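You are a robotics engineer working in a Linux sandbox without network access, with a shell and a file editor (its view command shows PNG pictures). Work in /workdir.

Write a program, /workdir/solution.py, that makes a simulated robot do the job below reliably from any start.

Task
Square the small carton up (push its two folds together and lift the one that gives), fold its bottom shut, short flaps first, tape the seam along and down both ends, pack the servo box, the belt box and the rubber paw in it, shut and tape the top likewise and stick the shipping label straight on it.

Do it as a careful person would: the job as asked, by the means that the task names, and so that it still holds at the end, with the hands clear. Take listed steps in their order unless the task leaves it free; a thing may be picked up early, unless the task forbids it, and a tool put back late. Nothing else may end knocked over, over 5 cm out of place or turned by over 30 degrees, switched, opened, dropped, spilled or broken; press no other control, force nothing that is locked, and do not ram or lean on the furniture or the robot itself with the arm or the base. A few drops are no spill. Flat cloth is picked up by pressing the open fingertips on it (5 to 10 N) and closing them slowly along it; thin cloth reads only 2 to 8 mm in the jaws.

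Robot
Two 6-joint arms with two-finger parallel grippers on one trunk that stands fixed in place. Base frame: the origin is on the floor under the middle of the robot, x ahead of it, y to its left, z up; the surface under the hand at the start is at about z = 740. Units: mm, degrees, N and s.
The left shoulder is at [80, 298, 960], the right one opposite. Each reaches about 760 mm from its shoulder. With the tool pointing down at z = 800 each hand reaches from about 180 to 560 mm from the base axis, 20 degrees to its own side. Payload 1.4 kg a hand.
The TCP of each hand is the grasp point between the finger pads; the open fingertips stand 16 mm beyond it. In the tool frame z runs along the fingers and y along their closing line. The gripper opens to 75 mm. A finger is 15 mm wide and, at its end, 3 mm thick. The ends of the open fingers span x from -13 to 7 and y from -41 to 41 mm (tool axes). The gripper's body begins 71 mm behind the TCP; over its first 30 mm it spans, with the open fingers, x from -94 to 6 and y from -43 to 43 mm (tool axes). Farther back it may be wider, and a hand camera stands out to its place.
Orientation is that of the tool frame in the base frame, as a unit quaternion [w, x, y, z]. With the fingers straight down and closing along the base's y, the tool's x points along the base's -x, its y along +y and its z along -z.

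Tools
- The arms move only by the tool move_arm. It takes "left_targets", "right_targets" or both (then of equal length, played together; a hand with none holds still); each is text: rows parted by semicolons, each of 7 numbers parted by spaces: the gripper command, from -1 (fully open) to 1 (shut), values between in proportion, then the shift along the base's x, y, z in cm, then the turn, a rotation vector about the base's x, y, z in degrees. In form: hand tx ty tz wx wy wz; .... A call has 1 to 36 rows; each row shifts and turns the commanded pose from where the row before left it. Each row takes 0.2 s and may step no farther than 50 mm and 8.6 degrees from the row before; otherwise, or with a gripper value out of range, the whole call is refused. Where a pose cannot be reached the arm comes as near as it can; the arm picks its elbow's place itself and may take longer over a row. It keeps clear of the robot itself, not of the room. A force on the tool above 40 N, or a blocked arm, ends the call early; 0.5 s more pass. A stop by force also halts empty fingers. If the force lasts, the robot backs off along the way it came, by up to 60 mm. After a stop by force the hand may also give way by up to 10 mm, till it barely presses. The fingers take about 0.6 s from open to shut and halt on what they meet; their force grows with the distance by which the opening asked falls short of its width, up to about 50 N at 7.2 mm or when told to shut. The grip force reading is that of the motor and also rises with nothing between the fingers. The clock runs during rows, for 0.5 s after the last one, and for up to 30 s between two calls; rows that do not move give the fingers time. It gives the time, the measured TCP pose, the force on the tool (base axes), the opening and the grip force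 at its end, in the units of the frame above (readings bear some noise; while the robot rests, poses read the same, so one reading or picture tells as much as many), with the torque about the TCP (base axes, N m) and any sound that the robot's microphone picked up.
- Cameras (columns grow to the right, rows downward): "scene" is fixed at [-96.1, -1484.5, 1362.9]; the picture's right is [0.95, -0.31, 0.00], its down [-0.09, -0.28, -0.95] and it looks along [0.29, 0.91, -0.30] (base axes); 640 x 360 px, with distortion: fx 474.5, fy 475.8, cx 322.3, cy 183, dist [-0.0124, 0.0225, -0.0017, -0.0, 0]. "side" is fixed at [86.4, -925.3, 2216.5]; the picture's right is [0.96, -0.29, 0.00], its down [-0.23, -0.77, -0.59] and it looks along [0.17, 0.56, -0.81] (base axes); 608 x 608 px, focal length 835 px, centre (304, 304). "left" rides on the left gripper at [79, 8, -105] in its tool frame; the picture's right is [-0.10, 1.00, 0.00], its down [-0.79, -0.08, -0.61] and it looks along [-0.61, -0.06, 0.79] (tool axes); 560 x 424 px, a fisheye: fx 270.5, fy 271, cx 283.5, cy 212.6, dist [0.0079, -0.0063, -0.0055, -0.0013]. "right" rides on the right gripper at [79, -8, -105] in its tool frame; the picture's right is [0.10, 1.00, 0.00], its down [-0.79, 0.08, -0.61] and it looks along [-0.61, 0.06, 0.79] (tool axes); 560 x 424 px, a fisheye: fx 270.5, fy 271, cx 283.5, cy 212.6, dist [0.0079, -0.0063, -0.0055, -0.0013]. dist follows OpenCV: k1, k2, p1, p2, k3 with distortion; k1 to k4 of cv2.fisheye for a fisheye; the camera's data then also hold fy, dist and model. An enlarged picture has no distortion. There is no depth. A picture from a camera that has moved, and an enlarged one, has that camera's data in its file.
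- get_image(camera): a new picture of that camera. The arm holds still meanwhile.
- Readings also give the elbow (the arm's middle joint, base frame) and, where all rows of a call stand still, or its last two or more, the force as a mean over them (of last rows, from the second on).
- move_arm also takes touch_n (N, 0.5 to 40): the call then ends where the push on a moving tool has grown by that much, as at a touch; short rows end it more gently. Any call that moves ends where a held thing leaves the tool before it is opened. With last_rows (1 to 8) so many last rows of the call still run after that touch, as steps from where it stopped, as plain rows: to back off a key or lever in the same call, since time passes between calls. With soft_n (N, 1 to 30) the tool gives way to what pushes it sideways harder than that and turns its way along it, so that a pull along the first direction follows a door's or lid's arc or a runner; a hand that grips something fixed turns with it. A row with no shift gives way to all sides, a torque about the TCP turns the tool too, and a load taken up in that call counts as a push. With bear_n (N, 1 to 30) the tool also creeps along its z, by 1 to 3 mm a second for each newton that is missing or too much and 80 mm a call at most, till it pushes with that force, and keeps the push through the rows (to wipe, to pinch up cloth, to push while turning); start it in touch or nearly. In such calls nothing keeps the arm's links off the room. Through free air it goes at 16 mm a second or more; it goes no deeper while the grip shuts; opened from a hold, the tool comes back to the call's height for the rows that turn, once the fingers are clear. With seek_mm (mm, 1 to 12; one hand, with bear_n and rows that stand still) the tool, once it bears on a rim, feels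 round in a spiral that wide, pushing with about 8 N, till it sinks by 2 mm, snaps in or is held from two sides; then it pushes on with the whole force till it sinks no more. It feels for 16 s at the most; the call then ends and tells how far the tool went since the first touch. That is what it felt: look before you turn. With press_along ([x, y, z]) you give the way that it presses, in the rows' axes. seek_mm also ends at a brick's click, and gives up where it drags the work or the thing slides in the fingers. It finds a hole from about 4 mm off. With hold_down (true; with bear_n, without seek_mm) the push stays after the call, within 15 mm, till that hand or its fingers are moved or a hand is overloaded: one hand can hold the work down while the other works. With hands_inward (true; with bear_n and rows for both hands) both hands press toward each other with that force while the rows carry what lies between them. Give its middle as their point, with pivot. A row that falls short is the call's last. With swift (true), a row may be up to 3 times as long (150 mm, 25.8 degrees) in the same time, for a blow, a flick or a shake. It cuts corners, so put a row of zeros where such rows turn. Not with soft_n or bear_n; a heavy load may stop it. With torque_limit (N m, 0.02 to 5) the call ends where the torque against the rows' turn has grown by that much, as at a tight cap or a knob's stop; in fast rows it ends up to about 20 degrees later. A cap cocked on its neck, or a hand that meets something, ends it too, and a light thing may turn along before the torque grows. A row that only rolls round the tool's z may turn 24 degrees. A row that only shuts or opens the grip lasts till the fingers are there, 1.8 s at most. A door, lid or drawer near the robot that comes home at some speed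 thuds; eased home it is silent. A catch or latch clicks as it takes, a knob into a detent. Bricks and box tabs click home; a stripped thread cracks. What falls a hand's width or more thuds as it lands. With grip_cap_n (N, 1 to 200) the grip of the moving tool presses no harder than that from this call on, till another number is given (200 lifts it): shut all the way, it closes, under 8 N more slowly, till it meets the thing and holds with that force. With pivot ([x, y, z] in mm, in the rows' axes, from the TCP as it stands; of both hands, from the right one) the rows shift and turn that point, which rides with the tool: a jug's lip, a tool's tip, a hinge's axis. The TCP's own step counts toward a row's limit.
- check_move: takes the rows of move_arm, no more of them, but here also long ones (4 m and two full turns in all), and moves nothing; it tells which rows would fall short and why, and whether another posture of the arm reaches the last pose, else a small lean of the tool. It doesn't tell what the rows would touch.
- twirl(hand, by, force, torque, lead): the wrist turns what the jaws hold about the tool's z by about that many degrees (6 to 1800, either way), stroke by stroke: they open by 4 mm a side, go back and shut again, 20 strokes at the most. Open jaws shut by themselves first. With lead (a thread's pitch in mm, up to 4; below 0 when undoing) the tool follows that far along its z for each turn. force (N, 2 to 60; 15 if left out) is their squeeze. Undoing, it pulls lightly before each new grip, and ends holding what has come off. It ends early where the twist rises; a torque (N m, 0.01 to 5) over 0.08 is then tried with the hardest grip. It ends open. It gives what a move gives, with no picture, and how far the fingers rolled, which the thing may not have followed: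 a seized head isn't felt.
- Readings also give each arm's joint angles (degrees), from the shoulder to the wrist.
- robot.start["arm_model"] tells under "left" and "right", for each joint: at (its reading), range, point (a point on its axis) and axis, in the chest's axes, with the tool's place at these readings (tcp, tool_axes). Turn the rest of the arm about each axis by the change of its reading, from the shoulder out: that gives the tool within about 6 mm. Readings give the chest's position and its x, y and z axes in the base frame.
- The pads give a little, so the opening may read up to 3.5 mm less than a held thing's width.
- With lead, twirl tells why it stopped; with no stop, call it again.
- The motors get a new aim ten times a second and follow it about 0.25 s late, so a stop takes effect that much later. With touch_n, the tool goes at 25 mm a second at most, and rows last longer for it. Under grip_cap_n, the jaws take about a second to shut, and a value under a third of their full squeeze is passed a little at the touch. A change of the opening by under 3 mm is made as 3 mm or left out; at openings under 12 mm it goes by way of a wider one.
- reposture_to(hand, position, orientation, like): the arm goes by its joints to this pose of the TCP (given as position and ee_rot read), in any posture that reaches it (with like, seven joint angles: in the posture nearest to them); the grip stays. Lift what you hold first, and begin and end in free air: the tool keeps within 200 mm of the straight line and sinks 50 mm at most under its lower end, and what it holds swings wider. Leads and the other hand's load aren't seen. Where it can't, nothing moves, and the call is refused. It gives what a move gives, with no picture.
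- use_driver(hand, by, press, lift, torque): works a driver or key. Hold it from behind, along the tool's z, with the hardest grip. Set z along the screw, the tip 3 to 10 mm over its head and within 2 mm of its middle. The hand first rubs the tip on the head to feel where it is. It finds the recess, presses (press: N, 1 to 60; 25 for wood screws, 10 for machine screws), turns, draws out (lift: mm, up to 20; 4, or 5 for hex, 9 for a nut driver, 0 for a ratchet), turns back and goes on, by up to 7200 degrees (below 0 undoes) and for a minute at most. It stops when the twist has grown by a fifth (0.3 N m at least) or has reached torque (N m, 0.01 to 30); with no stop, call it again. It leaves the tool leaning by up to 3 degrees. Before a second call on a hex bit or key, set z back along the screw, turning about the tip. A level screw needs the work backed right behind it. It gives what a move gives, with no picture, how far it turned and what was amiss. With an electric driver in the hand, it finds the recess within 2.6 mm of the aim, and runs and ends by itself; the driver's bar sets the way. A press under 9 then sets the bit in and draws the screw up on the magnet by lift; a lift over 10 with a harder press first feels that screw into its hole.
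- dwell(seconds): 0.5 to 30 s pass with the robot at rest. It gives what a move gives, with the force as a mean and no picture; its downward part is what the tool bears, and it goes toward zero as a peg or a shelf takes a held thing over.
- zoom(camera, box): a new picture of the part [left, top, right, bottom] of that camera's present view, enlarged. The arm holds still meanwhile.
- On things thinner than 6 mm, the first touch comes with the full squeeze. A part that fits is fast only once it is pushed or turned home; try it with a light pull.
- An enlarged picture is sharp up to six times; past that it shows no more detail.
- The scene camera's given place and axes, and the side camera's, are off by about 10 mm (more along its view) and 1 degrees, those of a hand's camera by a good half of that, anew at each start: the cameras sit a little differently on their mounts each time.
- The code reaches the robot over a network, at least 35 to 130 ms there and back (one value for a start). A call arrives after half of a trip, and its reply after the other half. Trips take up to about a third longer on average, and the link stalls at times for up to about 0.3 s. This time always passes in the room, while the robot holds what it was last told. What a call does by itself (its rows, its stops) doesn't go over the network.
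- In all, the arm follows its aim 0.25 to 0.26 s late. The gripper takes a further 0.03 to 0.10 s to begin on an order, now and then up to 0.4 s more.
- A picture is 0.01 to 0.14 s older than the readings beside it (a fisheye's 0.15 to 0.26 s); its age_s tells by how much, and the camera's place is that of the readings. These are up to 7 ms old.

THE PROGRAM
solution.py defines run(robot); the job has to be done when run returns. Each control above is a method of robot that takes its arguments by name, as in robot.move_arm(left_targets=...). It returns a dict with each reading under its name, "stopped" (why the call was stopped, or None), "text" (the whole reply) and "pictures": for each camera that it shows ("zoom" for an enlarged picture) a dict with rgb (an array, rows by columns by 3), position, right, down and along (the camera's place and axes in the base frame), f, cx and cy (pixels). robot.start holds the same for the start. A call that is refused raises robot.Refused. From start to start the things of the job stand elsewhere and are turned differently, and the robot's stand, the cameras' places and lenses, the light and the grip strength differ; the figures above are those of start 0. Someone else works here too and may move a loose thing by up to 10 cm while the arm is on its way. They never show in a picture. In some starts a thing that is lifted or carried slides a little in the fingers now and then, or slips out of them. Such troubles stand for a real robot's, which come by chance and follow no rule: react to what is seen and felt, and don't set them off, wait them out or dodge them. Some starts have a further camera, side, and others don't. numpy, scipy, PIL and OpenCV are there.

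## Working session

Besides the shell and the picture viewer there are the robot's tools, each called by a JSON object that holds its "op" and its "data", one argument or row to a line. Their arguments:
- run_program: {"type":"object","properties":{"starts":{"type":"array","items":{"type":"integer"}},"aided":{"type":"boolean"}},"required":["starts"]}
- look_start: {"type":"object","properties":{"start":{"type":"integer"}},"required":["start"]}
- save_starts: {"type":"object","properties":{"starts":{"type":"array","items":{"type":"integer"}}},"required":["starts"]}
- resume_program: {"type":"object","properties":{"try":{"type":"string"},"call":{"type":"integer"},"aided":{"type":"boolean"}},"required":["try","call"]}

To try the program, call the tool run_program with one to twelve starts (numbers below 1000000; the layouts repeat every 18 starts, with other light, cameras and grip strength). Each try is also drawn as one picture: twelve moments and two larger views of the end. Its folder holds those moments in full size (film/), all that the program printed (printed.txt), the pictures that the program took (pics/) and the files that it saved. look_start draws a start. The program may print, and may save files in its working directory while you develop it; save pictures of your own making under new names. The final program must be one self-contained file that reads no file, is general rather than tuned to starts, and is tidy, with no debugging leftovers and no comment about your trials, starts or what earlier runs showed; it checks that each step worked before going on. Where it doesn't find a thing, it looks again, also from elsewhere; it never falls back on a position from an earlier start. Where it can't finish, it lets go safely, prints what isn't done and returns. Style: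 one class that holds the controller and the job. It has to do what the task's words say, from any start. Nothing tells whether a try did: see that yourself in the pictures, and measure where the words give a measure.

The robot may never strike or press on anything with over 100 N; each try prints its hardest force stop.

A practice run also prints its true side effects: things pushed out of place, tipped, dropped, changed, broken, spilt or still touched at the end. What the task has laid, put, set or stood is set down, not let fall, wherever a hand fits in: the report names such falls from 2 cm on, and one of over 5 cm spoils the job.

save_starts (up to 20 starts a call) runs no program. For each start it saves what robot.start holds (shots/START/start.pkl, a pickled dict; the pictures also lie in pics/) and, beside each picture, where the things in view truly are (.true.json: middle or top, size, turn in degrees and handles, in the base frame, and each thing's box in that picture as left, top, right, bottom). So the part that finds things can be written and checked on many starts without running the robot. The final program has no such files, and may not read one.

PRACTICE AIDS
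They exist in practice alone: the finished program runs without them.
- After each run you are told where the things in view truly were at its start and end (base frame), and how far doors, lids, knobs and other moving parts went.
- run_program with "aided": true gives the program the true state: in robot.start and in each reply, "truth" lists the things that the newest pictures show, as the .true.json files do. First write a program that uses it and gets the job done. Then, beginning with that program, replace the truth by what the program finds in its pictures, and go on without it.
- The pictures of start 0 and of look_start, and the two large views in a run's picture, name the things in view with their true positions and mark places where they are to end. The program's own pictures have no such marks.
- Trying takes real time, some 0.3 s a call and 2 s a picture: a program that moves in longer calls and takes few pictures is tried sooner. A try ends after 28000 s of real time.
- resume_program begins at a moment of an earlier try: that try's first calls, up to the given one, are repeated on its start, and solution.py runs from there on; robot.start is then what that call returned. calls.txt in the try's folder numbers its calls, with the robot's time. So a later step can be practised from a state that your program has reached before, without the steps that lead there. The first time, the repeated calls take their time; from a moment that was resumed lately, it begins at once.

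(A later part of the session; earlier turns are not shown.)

```bash
cd /workdir && cat src/c_shapes.py src/d_arm.py
```

```text
# ------------------------------------------------------------------------------------------ shapes in pictures

def tint_of(rgb):
    """Log brightness, log red over green and log green over blue: the last two hardly change in shadow."""
    red, green, blue = np.moveaxis(np.log(cv2.GaussianBlur(rgb.astype(np.float32), (0, 0), 0.9) + 10), -1, 0)
    return stack((red + green + blue) / 3, red - green, green - blue).astype(np.float32)


def ramp(value, low, high):
    """From -1 at `low` to 1 at `high`, and no farther."""
    return np.clip(2 * (value - low) / (high - low) - 1, -1, 1)


def looks_card(tint):
    """These tests tell from -1 to 1 how well a tint, less the table's own, fits a material."""
    return np.minimum(ramp(tint[..., 1] + tint[..., 2], -0.05, 0.15), ramp(tint[..., 1] - tint[..., 2], 0.4, 0.2))


def looks_red(tint):
    return ramp(tint[..., 1] - tint[..., 2], 0.3, 0.7)


def edge_maps(view):
    """For eight directions across an edge, how clear such an edge is at each pixel, from 0 to 1."""
    du, dv = (cv2.Sobel(view.tint * np.float32([1, 3, 3]), -1, *order) for order in ((1, 0), (0, 1)))
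    uu, uv, vv = dot(du, du), dot(du, dv), dot(dv, dv)
    total = uu + vv + 1e-9
    peak = cv2.dilate(total, np.ones((3, 3))) + 5 * np.median(total[view.clear > 0])
    strength = np.where(view.clear > 0, total / peak, 0)
    return [(strength * ((uu * cosd(a) ** 2 + uv * sind(2 * a) + vv * sind(a) ** 2) / total) ** 3).astype(np.float32)
            for a in np.arange(8) * 22.5]


def blurred_edges(views, blur):
    for view in views:
        view.edges = getattr(view, 'edges', None) or edge_maps(view)
    return [np.vstack([cv2.GaussianBlur(edges, (0, 0), blur) for edges in view.edges]) for view in views]


def outline(solids):
    """Samples along the edges of one set of solids: their part, and their place and direction in its half axes."""
    samples = []
    for part, (halves, is_round) in enumerate(zip(solids.halves, solids.round)):
        size = 2 * norm(halves.T)
        if is_round:
            angles = np.linspace(0, 360, int(size[0] / 3), endpoint=False)
            samples += [(part, heading(angle) + Z, heading(angle + 90)) for angle in angles]
            continue
        for axis in np.flatnonzero(size > 8):
            count = int(size[axis] / 14) + 2
            samples += [(part, np.roll(place, axis), np.eye(3)[axis])
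                        for place in grid((2 * np.arange(count) + 1) / count - 1, (-1, 1), (-1, 1))]
    return tuple(map(np.array, zip(*samples)))


def spots(solids, parts, places):
    return solids.centres[..., parts, :] + np.einsum('...nij,nj->...ni', solids.halves[..., parts, :, :], places)


def unhidden(solids, points, eye):
    """Which points none of the solids hides from the eye."""
    into = np.linalg.inv(solids.halves * np.where(solids.round[:, None], (0.8, 0.8, 1), 1)[:, None])
    start = np.einsum('bij,nbj->nbi', into, (points + 0.5 * unit(eye - points))[:, None] - solids.centres)
    along = np.einsum('bij,nj->nbi', into, eye - points) + 1e-9
    ends = np.sort([(-0.999 - start) / along, (0.999 - start) / along], axis=0)
    return ~(np.maximum(ends[0].max(-1), 0) < ends[1].min(-1)).any(-1)


def edge_score(views, maps, shape, about):
    """A function that tells for guesses near `about` how well the shape's edges lie on edges in the views.

    Also returns on how many samples it is based.
    """
    solids = shape(about)
    parts, places, directions = outline(solids)
    points = spots(solids, parts, places)
    onward = points + unit(np.einsum('nij,nj->ni', solids.halves[parts], directions))
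    shown = []
    for view, image in zip(views, maps):
        uv = project(view, points)
        seen = unhidden(solids, points, view.p) & (sample(view.clear, uv) > 0)
        du, dv = (project(view, onward) - uv)[seen].T
        rows = np.round(atand(du, -dv) / 22.5) % 8 * len(view.clear)
        shown.append((view, image, seen, stack(0, rows)))
    count = max(10, sum(seen.sum() for _, _, seen, _ in shown))

    def score(guesses):
        everywhere = spots(shape(guesses), parts, places)
        total = sum(sample(image, np.clip(project(view, everywhere[..., seen, :]), 0, np.flip(view.clear.shape) - 1)
                           + shift).sum(-1) for view, image, seen, shift in shown if seen.any())
        return (total + np.zeros(guesses.shape[:-1])) / count
    return score, count


def colour_score(views, images, shape, about):
    """A function that tells for guesses how well the shape's parts lie on its colour in the views."""
    halves = shape(about).halves
    inner = np.array([[0.7, 0.7, 0.7], [-0.7, -0.7, 0.7], [0.7, -0.7, -0.7], [-0.7, 0.7, -0.7], [0, 0, 0]])
    parts, places = np.repeat(np.arange(len(halves)), len(inner)), np.tile(inner, (len(halves), 1))

    def score(guesses):
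        points = spots(shape(guesses), parts, places)
        return np.mean([sample(image, project(view, points)).mean(-1) for view, image in zip(views, images)], 0)
    return score


def placed(solids, origin, R):
    centres, halves, is_round = solids
    return Solids(origin[..., None, :] + centres @ np.swapaxes(R, -1, -2), R[..., None, :, :] @ halves, np.array(is_round))


def blocks(*parts):
    """Upright solids from rows of middle, size and roundness."""
    return Solids(np.array([part[0] for part in parts], float), np.array([np.diag(part[1]) / 2 for part in parts]),
                  np.array([part[2] for part in parts]))


def standing(solids):
    """The shape of a rigid thing as a function of its x, y, yaw and height above the table."""
    return lambda guess: placed(solids, stack(guess[..., 0], guess[..., 1], TABLE + guess[..., 3]), spin(Z, guess[..., 2]))


GUN_RED = ((HANDLE, (126, 22, 34), False), (HUB, (73, 73, 52), True))
GUN = blocks(*GUN_RED, (HUB, (106, 106, 48), True), (ROLLER, (24, 24, 50), True))
GUN_SPHERES = np.array([[-135, -15, 29, 24], [-100, -15, 29, 24], [-20, -15, 29, 30], [37, 11, 29, 60],
                        [95, -25, 29, 36], [140, -42, 29, 30]], float)


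def gun_grip(x, z, lean, camera_side):
    """The gun's pose in tool axes when its handle is gripped at x and z from above, leaning toward the roller."""
    R = axes(mix(-Z, X, lean), camera_side).T
    return Pose(-R @ vec(x, HANDLE[1], z), R)


CARRY_GRIP, TAPE_GRIP = gun_grip(-58, 22, 30, -X), gun_grip(-42, 22, 15, X)


FLAT = Carton(0, 0, 0, 2.0, np.zeros(4), True, False)
SHEET_RIM = np.vstack([grid(np.linspace(-185, 185, 19), (-124, 124), 0), grid((-185, 185), np.linspace(-104, 104, 11), 0)])


def carton_shape(carton):
    """The carton's walls, working flaps and other flaps as a function of x, y, yaw, wall angle and four folds."""
    def shape(guess):
        wall, folds = guess[..., 3], guess[..., 4:]
        across = heading(wall)
        along = X + 0 * across
        runs = np.stack([across, across, along, along], -2)
        outward = np.stack([heading(wall + 90), heading(wall - 90), 0 * along - Y, 0 * along + Y], -2)
        middles = np.stack([-LENGTH * along, LENGTH * along, -WIDTH * across, WIDTH * across], -2) / 2 + CARD / 2 * outward
        spans = vec(WIDTH, WIDTH, LENGTH, LENGTH)[:, None] / 2
        centres, halves = [middles], [stack(runs * spans, outward * CARD / 2, HINGES[:, None] * Z)]
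        for end, angles in ((Z, folds), (-Z, 0 * folds + 90 * carton.shut)):
            centres.append(middles + HINGES[:, None] * end + FLAP / 2 * mix(end, -outward, angles))
            halves.append(stack(runs * (spans - 3), CARD / 2 * mix(outward, end, angles), FLAP / 2 * mix(end, -outward, angles)))
        height = CARD + WIDTH / 2 * sind(wall) if carton.lying else middle_height(carton)
        return placed((np.concatenate(centres, -2), np.concatenate(halves, -3), [False] * 12),
                      stack(guess[..., 0], guess[..., 1], TABLE + height), spin(Z, guess[..., 2]) @ spin(X, 90 * carton.lying))
    return shape


def middle_height(carton):
    """How high the middle of the standing carton's walls is above the table."""
    return HINGES[-1] + (CARD / 2 if carton.shut else FLAP)


def carton_numbers(carton):
    return np.r_[carton[:4], carton.flaps].astype(float)


def carton_frame(carton):
    return on_table(carton.x, carton.y, carton.yaw)


def carton_box(carton):
    frame, solids = carton_frame(carton), carton_shape(carton)(carton_numbers(carton))
    corners = local(frame, solids.centres[:, None] + grid(*[(-1, 1)] * 3) @ solids.halves.transpose(0, 2, 1)).reshape(-1, 3)
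    return Box(at(frame, *(corners.min(0) + corners.max(0)) / 2), frame.R, np.ptp(corners, axis=0) / 2)



def crease(carton, flap):
    """The middle of the crease of a flap, with the x axis pointing into the carton and z out of its open end."""
    solids = carton_shape(carton)(carton_numbers(carton))
    _, outward, end = solids.halves[flap].T
    return Pose(solids.centres[flap] + end, axes(end, -outward))


def square_frame(carton):
    """The frame on the table that best fits a standing carton whose corners are not quite square."""
    return on_table(carton.x, carton.y, carton.yaw + (carton.wall - 90) / 2)


def top_of(carton):
    """How high the shut end of the standing carton is above the table."""
    return middle_height(carton) + HINGES[-1] + CARD


def on_map(field, points):
    return sample(field, stack(points[..., 1] - MAP_Y[0], points[..., 0] - MAP_X[0]) / MAP_STEP)


def spread_over(places, points):
    """Points of a thing on the table, for each of many rows of its x, y and yaw."""
    return stack(places[..., :1], places[..., 1:2], TABLE) + points @ np.swapaxes(spin(Z, places[..., 2]), -1, -2)


def distances(mask):
    """For each cell of a map, how far it is to the nearest cell outside the mask."""
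    return MAP_STEP * np.maximum(cv2.distanceTransform(mask, cv2.DIST_L2, 5) - 0.5, 0)

class Packer:
    """The controller of both arms, what it sees, and the job."""

    def __init__(self, robot):
        self.robot = robot
        self.reading = robot.start
        self.random = np.random.default_rng(0)
        self.errors = {hand: np.zeros(12) for hand in HANDS}    # of six joint readings, camera place and camera turn
        self.mount = {}    # each hand camera's pose on its tool, as told
        self.wood = {}    # the table's tint in each hand camera
        self.order = {hand: self.read_pose(hand) for hand in HANDS}    # the commanded poses, in the robot's own terms
        self.lag = {hand: np.zeros(6) for hand in HANDS}    # what has to be added to an aim for the hand to get there
        self.opening = {hand: OPEN for hand in HANDS}
        self.load = {hand: () for hand in HANDS}    # spheres that cover what a hand holds
        self.busy = {hand: False for hand in HANDS}    # whether a hand presses on something or holds it
        self.heard = ''
        self.floor = TABLE + 130    # free travel stays above this height
        self.edge_room = self.free_room = None    # maps of the distance to the table's edge and to the things on it
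        self.leaflet = self.carton = self.gun = None
        self.bench = self.park = self.gun_home = None    # where the carton is worked on, and the gun's two places
        self.put_back = {}    # how to lay down what a hand carries, should the job break off

    # ------------------------------------------------------------------------------------------------ the arms

    def read_pose(self, hand):
        w, x, y, z = self.reading[f'{hand}_ee_rot']
        return Pose(vec(*self.reading[f'{hand}_position']), Rotation.from_quat([x, y, z, w]).as_matrix())

    def width(self, hand):
        return self.reading[f'{hand}_width']

    def true_pose(self, hand, read):
        return shifted(hand, read, lambda *arm: self.errors[hand][:6] + droop(*arm))

    def as_read(self, hand, true):
        return shifted(hand, true, lambda *arm: -self.errors[hand][:6] - droop(*arm))

    def pose(self, hand):
        return self.true_pose(hand, self.read_pose(hand))

    def joints(self, hand):
        return inverse(hand, self.order[hand])[0]

    def command(self, hand, aim):
        """The pose to order for an aim. Where the arm falls short, the tool leans outward about its tip."""
        lag = self.lag[hand]
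        outward = (aim.p - SHOULDER[hand]) * (X + Y)
        for lean in range(0, 41, 2):
            R = spin(np.cross(outward, Z), lean) @ turned(lag[3:]) @ aim.R
            pose = Pose(aim.p + lag[:3] - R @ aim.tip, R)
            if inverse(hand, pose)[1] > -3:
                pose = self.as_read(hand, loaded(hand, pose, aim.p, aim.force, aim.moment))
                if inverse(hand, pose)[1] > 2:
                    return pose
        raise RuntimeError(f'the {hand} hand cannot reach {aim.p.round()}')

    def play(self, paths, step=35, swing=7, rest=0, **options):
        """Move the hands together through lists of commanded poses, in rows of at most `step` mm and `swing` degrees."""
        rows = {hand: [] for hand in paths}
        for poses in zip(*paths.values()):
            legs = {hand: np.r_[pose.p - self.order[hand].p, rotvec(pose.R @ self.order[hand].R.T)]
                    for hand, pose in zip(paths, poses)}
            count = 1 + int(max(max(norm(leg[:3]) / step, norm(leg[3:]) / swing) for leg in legs.values()))
            for hand, pose in zip(paths, poses):
                rows[hand] += [legs[hand] / count * (0.1, 0.1, 0.1, 1, 1, 1)] * count
                self.order[hand] = pose
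        texts = {hand: [' '.join(f'{value:.4f}' for value in (1 - 2 * self.opening[hand] / OPEN, *row))
                        for row in rows[hand] + [np.zeros(6)] * rest] for hand in paths}
        self.heard = ''
        for first in range(0, max(map(len, texts.values())), 36):
            targets = {f'{hand}_targets': '; '.join(text[first:first + 36]) for hand, text in texts.items()}
            self.reading = self.robot.move_arm(**targets, **options)
            self.heard += str(self.reading.get('heard') or '')
            if self.reading['stopped'] or 'out of reach' in self.reading['text']:
                self.order.update({hand: self.read_pose(hand) for hand in paths})
                raise RuntimeError(f'a move ended early: {self.reading["stopped"] or "out of reach"}')

    def drive(self, step=12, swing=5, gain=0.5, turn_gain=0.0, **aims):
        """Move hands in straight lines to an aim or through a list of aims, and learn how far they lag behind."""
        aims = {hand: aim if isinstance(aim, list) else [aim] for hand, aim in aims.items()}
        self.play({hand: [self.command(hand, aim) for aim in path] for hand, path in aims.items()}, step, swing)
        misses = {}
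        for hand, path in aims.items():
            aim, pose = path[-1], self.pose(hand)
            self.busy[hand] = aim.force.any() or len(self.load[hand]) > 0
            misses[hand] = aim.p - at(pose, *aim.tip)
            self.lag[hand] = self.lag[hand] + np.r_[gain * (misses[hand] - aim.gives * (misses[hand] @ aim.gives)),
                                                    turn_gain * rotvec(aim.R @ pose.R.T)]
            self.lag[hand] = np.clip(self.lag[hand], -vec(25, 25, 25, 8, 8, 8), vec(25, 25, 25, 8, 8, 8))
        return misses

    def settle(self, within=2.0, step=15, turn_gain=0.0, **aims):
        """Drive to aims in free air, and again until the hands are there."""
        for _ in range(4):
            if max(map(norm, self.drive(step, gain=0.8, turn_gain=turn_gain, **aims).values())) < within:
                return

    def grip(self, hand, opening, **options):
        self.opening[hand] = opening
        self.play({hand: [self.order[hand]]}, **options)
        return self.width(hand)

    def wait(self, seconds):
        self.reading = self.robot.dwell(seconds=seconds)

    def room(self, hand, q):
        """How much room postures have, beyond a margin, to the table's things, the robot, the leaflet and the carton."""
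        centres, radii = self.spheres(hand, q)
        other, other_radii = self.spheres(OTHER[hand], inverse(OTHER[hand], self.read_pose(OTHER[hand]))[0])
        apart = (cdist(centres.reshape(-1, 3), other) - other_radii).min(-1).reshape(centres.shape[:-1])
        boxes = [TRUNK_BEAM] + [box for box in (self.leaflet, self.carton and carton_box(self.carton)) if box]
        return stack((centres[..., 2] - radii).min(-1) - self.floor, (apart - radii).min(-1) - 45,
                     *[box_gap(box, centres, radii) - 25 for box in boxes])

    def spheres(self, hand, q):
        return arm_spheres(hand, q + self.errors[hand][:6], self.opening[hand], self.load[hand])

    def route(self, hand, goal):
        """Joint angles along a short free way to the posture `goal`, or None. Near its ends it may have less room."""
        start = self.joints(hand)
        lever = vec(6, 6, 5, 3, 3, 2)
        noise = self.random.normal(size=(400, 2, 6)) * np.linspace(0.3, 1.6, 400)[:, None, None] * (12, 12, 14, 18, 14, 14)
        vias = np.array([0.8 * start + 0.2 * goal, 0.2 * start + 0.8 * goal]) + noise - vec(0, 8, 3, -6, 0, 0)
        vias[::3] = (start + goal) / 2 + 1.5 * noise[::3, :1] - vec(0, 10, 3, -6, 0, 0)
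        ways = [np.vstack([start, via, goal]) for via in np.clip(vias, JOINT_RANGE[:, 0] + 6, JOINT_RANGE[:, 1] - 6)]
        ways.sort(key=lambda corners: norm(np.diff(corners, axis=0) * lever).sum())
        for corners in [np.array([start, goal])] + ways:
            marks = np.r_[0, np.cumsum(norm(np.diff(corners, axis=0) * lever) + 1e-6)]
            gone = np.linspace(0, marks[-1], int(marks[-1] / 20) + 2)
            q = stack(*[np.interp(gone, marks, angles) for angles in corners.T])
            room = self.room(hand, q)
            least = np.minimum(room[0] + 0.1 * gone[:, None], room[-1] + 0.1 * gone[::-1, None])
            if (room > np.minimum(least, 0) - 3).all() and np.allclose(inverse(hand, forward(hand, q)[0])[0], q):
                return q
        return None

    def travel(self, **goals):
        """Bring hands through free air, one after the other, to aims or to joint angles."""
        for hand, goal in goals.items():
            self.lag[hand] = np.zeros(6)
            q = inverse(hand, self.command(hand, goal))[0] if isinstance(goal, Aim) else goal
            path = self.route(hand, q) if self.room(hand, q)[1] > -25 else None
            if path is None and not self.busy[OTHER[hand]] and q is not HOME:
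                self.travel(**{OTHER[hand]: HOME})
                path = self.route(hand, q)
            if path is None:
                raise RuntimeError(f'the {hand} hand finds no free way')
            poses = [Pose(p, R) for p, R in zip(*forward(hand, path[1:])[0])]
            self.play({hand: poses}, rest=2)

    # --------------------------------------------------------------------------------------------- the cameras

    def camera_pose(self, view):
        tool, errors, mount = self.true_pose(view.hand, view.tool), self.errors[view.hand], self.mount[view.hand]
        return Pose(at(tool, *mount.p + errors[6:9]), tool.R @ turned(errors[9:]) @ mount.R)

    def picture(self, hand, show_load=False):
        """A view from a hand's camera, with the mask of the pixels that the robot does not cover."""
        shot = self.robot.get_image(camera=hand)['pictures'][hand]
        tool = self.read_pose(hand)
        self.mount.setdefault(hand, Pose(local(tool, shot['position']), tool.R.T @ axes(shot['along'], shot['right'])))
        view = SimpleNamespace(hand=hand, rgb=shot['rgb'], tint=tint_of(shot['rgb']), tool=tool, dist=shot['dist'],
                               focal=vec(shot['f'], shot['fy']), centre=vec(shot['cx'], shot['cy']))
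        view.p, view.R = self.camera_pose(view)
        view.clear = cv2.circle(np.zeros(view.rgb.shape[:2], np.uint8), view.centre.astype(int), 272, 255, -1)
        for arm in HANDS:
            centres, radii = arm_spheres(arm, inverse(arm, self.pose(arm))[0], self.width(arm),
                                         () if show_load else self.load[arm])
            for centre, radius in zip(local(view, centres), radii):
                if centre[2] > 0.3 * norm(centre) > 0.4 * radius:
                    cv2.circle(view.clear, pixels(view, centre).astype(int),
                               int(view.focal[0] * np.arcsin(radius / norm(centre))) + 8, 0, -1)
        return view

    def look(self, hand, target, bearing, elevation=55, distance=380):
        """A view of a point from about the given bearing, elevation and distance, as the arm can manage."""
        stray = self.random.normal(size=(3000, 3)) * np.linspace(0.3, 2, 3000)[:, None]
        eyes = target + (distance + 30 * stray[:, :1]) * mix(heading(bearing + 15 * stray[:, 1]), Z,
                                                            np.minimum(elevation + 8 * stray[:, 2], 88))
        R = axes(target - eyes, heading(self.random.uniform(0, 360, 3000))) @ axes(GAZE, X).T
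        q, margin = inverse(hand, Pose(eyes - R @ CAMERA, R))
        cost = dot(stray, stray) + norm(q - self.joints(hand)) / 40
        q = q[np.argsort(np.where(margin > 8, cost, np.inf))[:min(300, (margin > 8).sum())]]
        free = q[self.room(hand, q).min(-1) > 5] if len(q) else q
        if not len(free):
            raise RuntimeError(f'the {hand} camera finds no place to look from')
        self.travel(**{hand: free[0]})
        return self.picture(hand)

    def calibrate(self, views):
        """Adjust views, features and the arms' errors until they agree. Returns the well-placed features."""
        tracks = feature_tracks(views)
        count, size = len(tracks), 6 * len(views)
        view_of, uv = map(np.array, zip(*[sight for track in tracks for sight in track]))
        point_of = np.repeat(np.arange(count), [len(track) for track in tracks])
        rays = np.array([bearings(views[i], pixel) for i, pixel in zip(view_of, uv)])
        lens = views[0]
        for turn, scale in enumerate([15] * 3 + [6] * 3 + [2.5] * 3 + [1] * 9):
            eyes, R = np.array([view.p for view in views])[view_of], np.array([view.R for view in views])[view_of]
            if turn in (0, 3, 6, 9):
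                points, good = triangulate(eyes, (R @ rays[..., None])[..., 0], point_of, count)
            seen = points[point_of] - eyes
            inside = (seen[:, None] @ R)[:, 0]
            error = pixels(lens, inside) - pixels(lens, rays)
            by_point = stack(*[pixels(lens, inside + 1e-3 * e) - pixels(lens, inside) for e in (X, Y, Z)]) \
                @ R.transpose(0, 2, 1) * 1e3
            by_view = np.concatenate([-by_point, np.cross(by_point, seen[:, None])], -1)
            weight = (good[point_of] / (1 + dot(error, error) / scale ** 2) / max(0.4, scale / 3) ** 2)[:, None, None]
            point_t, view_t = weight * by_point.transpose(0, 2, 1), weight * by_view.transpose(0, 2, 1)
            firmness = sum_by(point_of, point_t @ by_point, count) * (1 + 1e-4 * np.eye(3)) + 1e-7 * np.eye(3)
            point_pull = sum_by(point_of, point_t @ error[..., None], count)[..., 0]
            if turn == 12:
                sure = good & (np.linalg.inv(firmness)[:, 2, 2] < 2.25)
                levels = TABLE + np.arange(-12, 12, 0.25)
                level = levels[np.exp(-0.5 * ((points[sure, 2:] - levels) / 1.5) ** 2).sum(0).argmax()]
                on_top = sure & (np.abs(points[:, 2] - level) < 3)
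            if turn >= 12:
                firmness[on_top, 2, 2] += 0.25
                point_pull[on_top, 2] += 0.25 * (points[on_top, 2] - TABLE)
            spread = np.linalg.inv(firmness)
            link = np.zeros((count, len(views), 6, 3))
            link[point_of, view_of] = view_t @ by_point
            link = link.reshape(count, size, 3)
            matrix, pull = self.arm_terms(views)
            matrix[:size, :size] += block_diag(*sum_by(view_of, view_t @ by_view, len(views))) \
                - np.tensordot(link @ spread, link, ((0, 2), (0, 2)))
            pull[:size] += sum_by(view_of, view_t @ error[..., None], len(views)).ravel() \
                - (link @ spread @ point_pull[..., None]).sum(0)[:, 0]
            change = -np.linalg.solve(matrix, pull)
            points = points - (spread @ (point_pull + change[:size] @ link)[..., None])[..., 0]
            for view, step in zip(views, change[:size].reshape(-1, 6)):
                view.p, view.R = view.p + step[:3], turned(np.degrees(step[3:])) @ view.R
            for hand, step in zip(HANDS, change[size:].reshape(2, 12)):
                self.errors[hand] = self.errors[hand] + step
        if (np.bincount(view_of, good[point_of] & (norm(error) < 1), len(views)) > 20).mean() < 0.6:
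            raise RuntimeError('the survey shows too little to calibrate the arms')
        return points[good & (np.trace(spread, axis1=1, axis2=2) < 9)]

    def arm_terms(self, views):
        """Normal equations that tie each view to its arm, and keep the arms' errors small."""
        size = 6 * len(views)
        prior = np.tile(np.repeat([1.5, 1.5, 5, 0.35], 3) ** -2.0, 2)
        slack = np.repeat([0.6, np.radians(0.09)], 3) ** -2.0
        matrix = np.diag(np.r_[np.zeros(size), prior])
        pull = np.r_[np.zeros(size), prior * np.concatenate([self.errors[hand] for hand in HANDS])]
        for i, view in enumerate(views):
            expected = self.camera_pose(view)
            tool, places, directions = forward(view.hand, inverse(view.hand, view.tool)[0])
            by_joints = np.radians(np.vstack([np.cross(directions, expected.p - places).T, directions.T]))
            slope = np.zeros((6, size + 24))
            slope[:, 6 * i:6 * i + 6] = np.eye(6)
            first = size + 12 * HANDS.index(view.hand)
            slope[:, first:first + 12] = -np.hstack([by_joints, block_diag(tool.R, np.radians(tool.R))])
            matrix += slope.T * slack @ slope
            pull += slope.T * slack @ np.r_[view.p - expected.p, np.radians(rotvec(view.R @ expected.R.T))]
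        return matrix, pull
```

```bash
cd /workdir && cat src/e_see.py
```

```text
    def climb(self, score, guess, spread, rounds, first=100):
        """Search around a guess for the numbers with the best score, narrowing in on the best of each round."""
        scatter = np.diag(np.square(spread))
        for size in [first] + [100] * (rounds - 1):
            tries = self.random.multivariate_normal(guess, scatter, size, check_valid='ignore')
            best = tries[np.argsort(-score(tries))[:12]]
            if size > 100:
                guess, scatter = best[0], scatter * (30 / size) ** (2 / 3)
                continue
            scatter = 0.55 * scatter + 0.45 * (best - guess).T @ (best - guess) / len(best)
            guess = best.mean(0)
        return guess

    def colours(self, views, test):
        return [cv2.GaussianBlur(np.where(view.clear > 0, test(view.tint - self.wood[view.hand]), 0).astype(np.float32),
                                 (0, 0), 2) for view in views]

    def rough_fit(self, views, shape, test, guess, spread):
        """Where a shape lies on its colour, and how well from -1 to 1."""
        score = colour_score(views, self.colours(views, test), shape, guess)
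        found = self.climb(score, guess, spread, 12, first=3000)
        return found, score(found[None])[0]

    def fine_fit(self, views, shape, guess, spread):
        """Where, near a guess, a shape's edges lie on the views' edges, and how well from 0 to 1."""
        found, spread = guess, np.array(spread, float)
        for blur, share in ((4, 1), (2, 0.4), (1, 0.15)):
            score = edge_score(views, blurred_edges(views, blur), shape, found)[0]
            found = self.climb(lambda tries: np.log(score(tries) + 1e-6)
                               - 0.003 * np.square((tries - guess) / (spread + 1e-6)).sum(-1), found, share * spread, 8)
        return found, score(found[None])[0]

    def table_tints(self, views):
        """Learn the table's tint in each camera, and return the table top as all views agree on it."""
        cells = stack(MAP_X[:, None], MAP_Y, TABLE)
        layers = []
        for hand in HANDS:
            seen = []
            for view in (view for view in views if view.hand == hand):
                uv = project(view, cells)
                steep = (sample(view.clear, uv) == 255) & (unit(view.p - cells)[..., 2] > 0.4)
                seen.append(np.ma.array(sample(view.tint, uv), mask=np.repeat(~steep[..., None], 3, -1)))
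            tints = np.ma.median(np.ma.array(seen), 0)[:, :, 1:].compressed().reshape(-1, 2)
            warm = tints[tints.sum(1) > np.percentile(tints.sum(1), 40)]
            self.wood[hand] = np.r_[0, np.median(warm, 0)]
            for _ in range(8):
                self.wood[hand][1:] = tints[norm(tints - self.wood[hand][1:]) < 0.05].mean(0)
            layers += [layer - self.wood[hand] for layer in seen]
        return np.ma.median(np.ma.array(layers), 0).filled(-1)


    def map_table(self, tints):
        """From the table's tints, map how far each place is from its near and right edges and from what stands on it."""
        cells = stack(MAP_X[:, None], MAP_Y, TABLE)
        bare = (norm(tints[..., 1:]) < 0.09) | (looks_card(tints) > 0) & (tints[..., 1] > -0.5)

        def inside(corner, points):
            return local(on_table(*corner), points)[..., :2].min(-1)

        def cover(corners):
            return np.array([(np.clip(inside(corner, cells[::2, ::2]), -5, 5) * (bare[::2, ::2] - 0.4)).sum() for corner in corners])
        self.edge_room = inside(self.climb(cover, vec(270, -650, 0), [60, 80, 4], 10), cells).astype(np.float32)
        gun = cdist(cells.reshape(-1, 3), at(on_table(*self.gun), *GUN_SPHERES[:, :2].T, 0)) < GUN_SPHERES[:, 3] + 45
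        things = (self.edge_room > 15) & ~bare & ~gun.any(1).reshape(bare.shape)
        things = cv2.morphologyEx(things.astype(np.uint8), cv2.MORPH_OPEN, np.ones((3, 3)))
        self.free_room = distances(1 - things) - distances(things)

    def find_leaflet(self, points):
        """The leaflet that leans behind the work, as a box: the plane on which most of the raised features lie."""
        points = points[(points[:, 2] > TABLE + 35) & (points[:, 2] < TABLE + 280) & (np.abs(points[:, 0] - 750) < 250)]
        turns = grid(np.arange(-40, 41), np.arange(25, 48))
        normals = mix(-heading(turns[:, 0]), Z, turns[:, 1])
        depths = np.sort(normals @ points.T, axis=1)
        counts = np.array([np.searchsorted(row, row + 6) - np.arange(len(row)) for row in depths])
        best, first = np.unravel_index(counts.argmax(), counts.shape)
        R = axes(normals[best], Y)
        on_it = (points @ R)[np.abs(points @ normals[best] - depths[best, first] - 3) < 4]
        low, high = np.percentile(on_it[:, 0], (3, 97))
        return Box(R @ vec((low + high) / 2, np.median(on_it[:, 1]), np.median(on_it[:, 2]) - 50), R,
                   vec((high - low) / 2 + 70, 230, 50))

    def scan_flaps(self, views, shape, numbers):
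        """Try each flap at every angle. A flap that the views say little about stays as expected."""
        maps = blurred_edges(views, 1.5)

        def evidence(guess):
            score, count = edge_score(views, maps, shape, guess)
            return count * (score(guess[None])[0] - 0.13) - np.minimum(np.abs(guess[4:] - self.carton.flaps) / 6, 3).sum()
        for flap in LONG + SHORT:
            tries = np.tile(numbers, (29, 1))
            tries[1:, 4 + flap] = np.arange(-25, 111, 5)
            numbers = max(tries, key=evidence)
        return numbers

    def fit_carton(self, views, lost=False):
        """Fit the carton to views, near what is expected of it or, if it is lost, anywhere around. Tells the score."""
        shape, guess = carton_shape(self.carton), carton_numbers(self.carton)
        flat = self.carton.wall < 5
        if lost:
            guess = self.rough_fit(views, shape, looks_card, guess, [70, 70, 15] + [0] * 5)[0]
        for _ in range(3):
            found, score = self.fine_fit(views, shape, guess, [12, 12, 5] + [0 if flat else 5] * 5)
            guess = found if self.carton.lying else self.scan_flaps(views, shape, found)
            if np.abs(guess - found).max() < 8:
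                break
        if score > 0.12:
            self.carton = Carton(*found[:4], found[4:], *self.carton[5:])
        return score

    def see_carton(self):
        """Look at the carton with the free hands, from farther sides if the first views leave doubt."""
        box, views = carton_box(self.carton), []
        for lost, swing in ((False, 0), (True, 35), (True, -25)):
            for hand in HANDS:
                if not self.busy[hand]:
                    self.opening[hand] = SHUT
                    views.append(self.look(hand, at(box, 0, 0, 0.4 * box.half[2]), -SIDE[hand] * (132 - swing)))
            if self.fit_carton(views, lost) > 0.12:
                return
        raise RuntimeError('the carton is not to be seen')

    def fit_gun(self, views, spread):
        """Fit the gun to views, and tell whether it is there."""
        rough, red = self.rough_fit(views, standing(blocks(*GUN_RED)), looks_red, np.r_[self.gun, 0], spread + [0])
        found, score = self.fine_fit(views, standing(GUN), rough, [8, 8, 4, 0])
        if red > 0 and score > 0.15:
            self.gun = found[:3]
        return red > 0 and score > 0.15

    def see_gun(self):
        views = []
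        for bearing in (180, 100, -110):
            views.append(self.look('right', at(on_table(*self.gun), 0, 0, 30), bearing, 72, 330))
            if self.fit_gun(views, [60, 60, 25]):
                return
        raise RuntimeError('the tape gun is not to be seen')

    def gun_in_hand(self, held):
        """Where the gun really sits in the jaws, from the hand's own camera."""
        view, tool = self.picture('right', show_load=True), self.pose('right')

        def slipped(guess):
            R = spin(Y, guess[..., 2])
            return Pose(stack(guess[..., 0], 0, guess[..., 1]) + R @ held.p, R @ held.R)

        def shape(guess):
            pose = slipped(guess)
            return placed(GUN, tool.p + pose.p @ tool.R.T, tool.R @ pose.R)
        found, score = self.fine_fit([view], shape, np.zeros(3), [4, 3, 4])
        return slipped(found) if score > 0.15 else held
```

```bash
cd /workdir && sed -n 1,290p src/f_job.py
```

```text
    # ------------------------------------------------------------------------------------- the survey and the plan

    def survey(self):
        """Calibrate the arms, map the table, find the carton and the gun, and choose where to work."""
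        self.opening = {hand: SHUT for hand in HANDS}
        self.travel(left=HOME, right=HOME)
        views = []
        for hand in HANDS:
            for q in SURVEY_JOINTS:
                self.travel(**{hand: q})
                views.append(self.picture(hand))
            self.travel(**{hand: HOME})
        self.take_stock(views, self.calibrate(views))
        self.see_gun()
        self.see_carton()

    def take_stock(self, views, points):
        tints = self.table_tints(views)
        self.leaflet = self.find_leaflet(points)
        self.gun = self.rough_fit(views, standing(blocks(*GUN_RED)), looks_red, vec(450, -450, 0, 0), [90, 130, 30, 0])[0][:3]
        self.map_table(tints)
        card = looks_card(tints).astype(np.float32) * (self.free_room > 0) * (self.edge_room > 0)
        sheet = grid(np.linspace(-175, 175, 15), np.linspace(-114, 114, 11), 0)
        x, y, yaw = self.climb(lambda places: on_map(card, spread_over(places, sheet)).mean(-1),
                               vec(450, -120, -90), [70, 110, 60], 15, first=3000)
        fits = [self.fine_fit(views, carton_shape(FLAT), np.r_[x, y, yaw + half_turn, FLAT.wall, FLAT.flaps],
                              [8, 8, 3] + [0] * 5) for half_turn in (0, 180)]
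        x, y, yaw = max(fits, key=lambda fit: fit[1])[0][:3]
        self.carton = FLAT._replace(x=x, y=y, yaw=wrap(yaw + 80) - 80)
        self.floor = TABLE + 90
        places = grid(np.arange(405, 475, 5), np.arange(-120, -30, 5))
        shortfall = np.maximum(175 - on_map(self.free_room, places), 0) + np.maximum(135 - on_map(self.edge_room, places), 0)
        self.bench = places[np.argmin(4 * shortfall + norm(places - (425, -70)))]

    def sheet_room(self, places):
        """How much room the flat carton has at rows of x, y and yaw, before it meets a thing or tips off the table."""
        return np.minimum(on_map(self.free_room, spread_over(places, SHEET_RIM)).min(-1), on_map(self.edge_room, places) - 105)

    def sheet_cost(self, places):
        """How badly rows of x, y and yaw suit the flat carton for being squared up."""
        ledge, fold, tube = np.moveaxis(spread_over(places, vec([-70, -122, 0], [-185, -60, 0], [-75, 0, 0])), -2, 0)
        return norm(tube[..., :2] - self.bench - (0, 30)) + 3 * np.abs(places[..., 2] + 78) \
            + 6 * np.maximum(22 - self.sheet_room(places), 0) + 6 * np.maximum(20 - on_map(self.edge_room, ledge), 0) \
            + 2 * np.maximum(70 - on_map(self.free_room, fold), 0) + 2 * np.maximum(295 - ledge[..., 0], 0)

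    def sheet_way(self):
        """Rows of x, y and yaw along which the flat carton can slide to where it is squared up."""
        places = grid(self.bench[0] + np.arange(-20, 70, 5), self.bench[1] + np.arange(-110, 20, 5), np.arange(-90, -69, 2))
        start, goal = vec(*self.carton[:3]), places[self.sheet_cost(places).argmin()]
        shares = grid(np.linspace(0, 1, 5), np.arange(-80, 81, 10), np.arange(-80, 81, 10))
        vias = start + shares[:, :1] * (goal - start) + stack(shares[:, 1], shares[:, 2], 0)
        gone = np.linspace(0, 1, 13)[1:, None]
        ways = np.concatenate([start + gone * (vias - start)[:, None], vias[:, None] + gone * (goal - vias)[:, None]], 1)
        length = norm((vias - start) * (1, 1, 3)) + norm((goal - vias) * (1, 1, 3))
        return ways[np.argmin(length + 3 * np.maximum(18 - self.sheet_room(ways), 0).sum(-1) + norm(shares[:, 1:]) / 10)]

    def parking_place(self):
        """Where the gun can lie clear of the work, turned so that the hand can take it with the grip for taping."""
        places = grid(np.arange(320, 480, 10), np.arange(-600, -400, 10), np.arange(10, 70, 5))
        spheres = spread_over(places, GUN_SPHERES[:, :3] * (1, 1, 0))
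        swept = spread_over(self.sheet_way()[::-4], SHEET_RIM).reshape(-1, 3)
        from_sheet = (cdist(spheres.reshape(-1, 3), swept).min(-1).reshape(len(places), -1) - GUN_SPHERES[:, 3]).min(-1)
        from_things = (on_map(self.free_room, spheres) - GUN_SPHERES[:, 3]).min(-1)
        margins = [(from_sheet - 50) / 30, (from_things - 15) / 20, (on_map(self.edge_room, spheres[:, 3]) - 45) / 20]
        for held, height in ((TAPE_GRIP, 0), (TAPE_GRIP, 110), (CARRY_GRIP, 0), (CARRY_GRIP, 110)):
            grip = spread_over(places, local(held, ZERO)[None] + height * Z)[:, 0]
            margins.append((inverse('right', Pose(grip, spin(Z, places[:, 2]) @ held.R.T))[1] - 4) / 6)
        return places[np.argmax(np.min(margins, 0) + 0.02 * np.minimum(margins, 3).sum(0))]

    # ----------------------------------------------------------------------------------------------- going on safely

    def withdraw(self, *hands, back=35, up=45):
        """Draw hands back along their fingers, and then up."""
        poses = {hand: self.pose(hand) for hand in hands}
        self.lag.update({hand: np.zeros(6) for hand in hands})
        self.drive(15, gain=0, **{hand: [Aim(at(pose, 0, 0, 16 - back) + height * Z, pose.R) for height in (8, up)]
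                                  for hand, pose in poses.items()})

    def release(self, hand):
        self.load[hand], self.busy[hand], self.order[hand] = (), False, self.read_pose(hand)
        self.grip(hand, min(self.width(hand) + 16, OPEN), grip_cap_n=200)
        if self.room(hand, self.joints(hand))[[0, -1]].min() < 0:
            self.withdraw(hand, up=70)

    def let_go(self):
        """After trouble: free the hands. What one of them carries is laid down, or else kept in it."""
        for hand in sorted(HANDS, key=lambda hand: hand in self.put_back):
            for _ in range(3):
                try:
                    self.put_back[hand]() if hand in self.put_back else self.release(hand)
                    break
                except (RuntimeError, self.robot.Refused) as trouble:
                    print(f'while letting go: {trouble}')

    def insist(self, done, act, look=None, tries=3):
        """Act and look again until the work is done."""
        for _ in range(tries):
            if done():
                return
            try:
                act()
            except (RuntimeError, self.robot.Refused) as trouble:
                print(f'{trouble}; looking again')
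                self.let_go()
                if self.put_back:
                    raise
            (look or self.see_carton)()
        if not done():
            raise RuntimeError(f'{tries} tries did not do it')

    # ------------------------------------------------------------------------------------------------ the tape gun

    def gun_aim(self, held, pose, point=GUN_CENTRE, force=ZERO, borne=1.0, gives=ZERO):
        """The aim that holds the gun turned as the pose, with its `point` at the pose's place, and bears its weight."""
        weight = borne * GUN_WEIGHT * Z
        return Aim(pose.p, pose.R @ held.R.T, at(held, *point), force + weight,
                   np.cross(pose.R @ (GUN_CENTRE - point), weight) / 1000, gives)

    def gun_at(self, held, place, height, borne=1.0):
        frame, grip = on_table(*place), local(held, ZERO)
        return self.gun_aim(held, Pose(at(frame, *grip) + height * Z, frame.R), grip, borne=borne)

    def take_gun(self, held):
        """Grip the gun's handle, after a last look from close by."""
        for _ in range(4):
            expected = self.gun
            self.opening['right'] = 62
            self.travel(right=self.gun_at(held, self.gun, 110, 0))
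            if not self.fit_gun([self.picture('right')], [15, 15, 6]) or norm(self.gun - expected) > 15:
                self.see_gun()
                continue
            self.settle(turn_gain=0.7, right=self.gun_at(held, self.gun, 42, 0))
            self.settle(step=10, right=self.gun_at(held, self.gun, 0, 0))
            if 17 < self.grip('right', SHUT) < 27:
                self.load['right'] = np.c_[at(held, *GUN_SPHERES[:, :3].T), GUN_SPHERES[:, 3]]
                self.put_back['right'] = lambda: self.bring_gun_back(held)
                return
            self.grip('right', OPEN)
            self.withdraw('right', up=80)
            self.see_gun()
        raise RuntimeError('the tape gun cannot be gripped')

    def lay_gun(self, held, place):
        """Lower the gun, which is held over its place, and let go of it."""
        self.settle(3, turn_gain=0.7, right=self.gun_at(held, place, 18))
        self.drive(5, gain=0, right=[self.gun_at(held, place, 4), self.gun_at(held, place, 0, 0)])
        self.load['right'], self.gun = (), place
        self.put_back.clear()
        self.grip('right', OPEN)
        self.drive(20, gain=0, right=self.gun_at(held, place, 110, 0))

    def bring_gun_back(self, held):
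        self.travel(right=self.gun_at(held, self.gun, 120))
        self.lay_gun(held, self.gun)

    def shift_gun(self, place):
        """Carry the gun, just clear of the table, to a place. Returns the place where it lay."""
        self.take_gun(CARRY_GRIP)
        start = self.gun
        self.drive(8, gain=0, right=[self.gun_at(CARRY_GRIP, start + share * (place - start), height)
                                     for share, height in ((0, 4), (0, 18), (0.33, 18), (0.67, 18), (1, 18))])
        self.lay_gun(CARRY_GRIP, place)
        return start

    def gun_is_at(self, place, within):
        return norm(self.gun[:2] - place[:2]) < within and abs(wrap(self.gun[2] - place[2])) < within / 3

    def park_gun(self):
        def park():
            start = self.shift_gun(self.park)
            self.gun_home = start if self.gun_home is None else self.gun_home
        self.park = self.parking_place() if self.park is None else self.park
        self.insist(lambda: self.gun_is_at(self.park, 18), park, self.see_gun)

    def return_gun(self):
        if self.gun_home is not None:
            self.insist(lambda: self.gun_is_at(self.gun_home, 24), lambda: self.shift_gun(self.gun_home), self.see_gun)

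    # -------------------------------------------------------------------------------------------- the flat carton

    def drag_sheet(self):
        """Slide the flat carton, or turn it by up to 60 degrees, under the fingertips of both hands."""
        start, way_there = vec(*self.carton[:3]), self.sheet_way()
        places = np.vstack([start, way_there[np.abs(way_there[:, 2] - start[2]) < 60][::-2][::-1]])
        half_way = (start[2] + places[-1, 2]) / 2

        def aim(hand, place, height):
            frame = on_table(place[0], place[1], place[2] - half_way)
            return Aim(at(frame, 0, -SIDE[hand] * 100, height), frame.R @ axes(mix(-Z, X, 25), -X))

        def dragging(hand):
            aims = [aim(hand, place, 8) for place in places]
            pulls = unit(np.diff([step.p for step in aims], axis=0))
            return [step._replace(force=3.6 * pull - 5 * Z) for step, pull in zip(aims, [ZERO, *pulls])]
        self.opening = {hand: OPEN for hand in HANDS}
        self.travel(**{hand: aim(hand, start, 100) for hand in HANDS})
        self.settle(3, turn_gain=0.7, **{hand: aim(hand, start, 26) for hand in HANDS})
        self.drive(7, 3, gain=0, **{hand: dragging(hand) for hand in HANDS})
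        self.withdraw(*HANDS, back=0, up=90)
        self.carton = self.carton._replace(x=places[-1, 0], y=places[-1, 1], yaw=places[-1, 2])

    def lay_out(self):
        self.insist(lambda: self.sheet_cost(vec(*self.carton[:3])) < self.sheet_cost(self.sheet_way()[-1]) + 40,
                    self.drag_sheet, tries=6)

    def open_sheet(self, ledge_height):
        """Hold the lower sheet by the strip that the upper one leaves free, push the other fold in and lift it over."""
        carton = self.carton
        front = on_table(*at(carton_frame(carton), -WIDTH / 2 * cosd(carton.wall), 0, 0)[:2], carton.yaw)
        holding, lifting = front.R @ axes(vec(0.24, 0.53, -1), -X), front.R @ axes(mix(-Z, -X, 30), -Y)
        low_finger = TIP - 39 * np.sign(lifting[2, 1]) * Y

        def lift(x, z, force=ZERO):
            return Aim(at(front, x, -25, z), lifting, low_finger, front.R @ force)

        def swing(first, last, push):
            radii = {angle: np.interp(angle, (10, 60), (150, 138)) for angle in np.linspace(first, last, 2 + abs(last - first) // 5)}
            self.drive(gain=0, right=[lift(108 + radius * cosd(angle), radius * sind(angle) - 3 * cosd(angle),
                                           vec(-push * max(0, 1 - angle / 60), 0, cosd(angle)))
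                                      for angle, radius in radii.items()])

        def expect(wall):
            x, y, _ = at(front, WIDTH / 2 * cosd(wall), 0, 0)
            self.carton = carton._replace(x=x, y=y, wall=wall)
        self.opening = {'left': SHUT, 'right': OPEN}
        self.travel(left=Aim(at(front, 5, -150, 100), holding), right=lift(280, 100))
        self.settle(1.5, left=Aim(at(front, 5, -140, ledge_height + 3), holding), right=lift(276, 6))
        for y in np.linspace(-136, -113, 7):
            self.drive(gain=0.8, left=Aim(at(front, 5, y, ledge_height), holding, gives=front.R[:, 1]))
        self.drive(4, gain=0, left=Aim(at(front, 5, -113, 3), holding, force=way(front, 0, 1, -8)))
        self.drive(4, gain=0, right=[lift(274, 1), lift(258, 1, -3 * X)])
        swing(2, 35, 3)
        expect(35)
        if self.fit_carton([self.picture('left')]) > 0.12 and self.carton.wall > 24:
            swing(35, 155, 2)
            self.wait(3)
            swing(155, 65, 0)
            expect(88)
        else:
            swing(35, 2, 0)
            expect(FLAT.wall)
        self.drive(15, gain=0, left=[Aim(at(front, 5, y, z), holding) for y, z in ((-116, 16), (-140, 45), (-150, 110))],
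                   right=[lift(250, z) for z in ((115, 125, 140) if self.carton.wall > 45 else (20, 60, 110))])

    def square_up(self):
        heights = iter((7, 9.5, 4.5, 7, 11, 6))
        self.insist(lambda: self.carton.wall > 84, lambda: self.open_sheet(next(heights)), tries=6)

    # ----------------------------------------------------------------------------------------- handling the carton

    def clasp(self, course, swing):
        """Squeeze the carton's end walls between one pad of each hand, and take that line through rows of x, y, z and yaw."""
        def aims(x, y, z, yaw, gap=0, squeeze=0):
            frame, result = Pose(vec(x, y, z), spin(Z, yaw)), {}
            for hand in HANDS:
                inward = way(frame, -SIDE[hand], 0, 0)
                R = frame.R @ spin(X, 10 if hand == 'left' else swing) @ axes(mix(-Z, -SIDE[hand] * X, 32), -Y)
                result[hand] = Aim(frame.p - (LENGTH / 2 + CARD + gap) * inward, R,
                                   TIP - OPEN / 2 * np.sign(R[:, 1] @ inward) * Y, squeeze * (inward + 0.14 * Z),
                                   gives=inward * bool(squeeze))
            return result
        above = vec(0, 0, 55, 0)
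        self.opening = {hand: OPEN for hand in HANDS}
        self.travel(**aims(*course[0] + above, 20))
        self.drive(gain=0.7, **aims(*course[0], 15))
        self.drive(**aims(*course[0], 6))
        self.drive(5, **aims(*course[0], 0, 5))
        for row in course[1:]:
            self.drive(**aims(*row, 0, 5))
        self.drive(gain=0, **aims(*course[-1], 15))
        self.drive(20, gain=0, **aims(*course[-1] + above, 25))

    def swing_tube(self):
        """Turn the lying tube on the bench, so that the right hand has room to reach into it."""
        carton, lean = self.carton, (WIDTH / 2 - 17) * cosd(self.carton.wall)
        start = np.r_[at(carton_frame(carton), lean, 0, WIDTH * sind(carton.wall) - 10), carton.yaw]
        goal = np.r_[self.bench + (-5, 5), start[2], -48]
        self.clasp([start + share * (goal - start) + (0, 0, lift, 0)
                    for share, lift in ((0, 0), (0, 10), (0.35, 10), (0.7, 10), (1, 10), (1, 0))], 30)
        self.carton = carton._replace(x=goal[0], y=goal[1], yaw=goal[3])

    def carry(self, lean, course):
        """Pinch the short flap at +x and take the carton through rows of x, y, yaw, roll and lift, to stand at the last."""
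        carton, shear = self.carton, spin(Z, self.carton.wall - 90)
        reach = 74 if carton.lying else 62
        point = (LENGTH + CARD) / 2 * X + shear @ vec(-reach * sind(carton.flaps[1]), -22, HINGES[1] + reach)

        def aim(x, y, yaw, roll, lift, back=0, lean=lean):
            height = middle_height(carton) * cosd(roll) + (WIDTH / 2 + CARD) * sind(roll)
```

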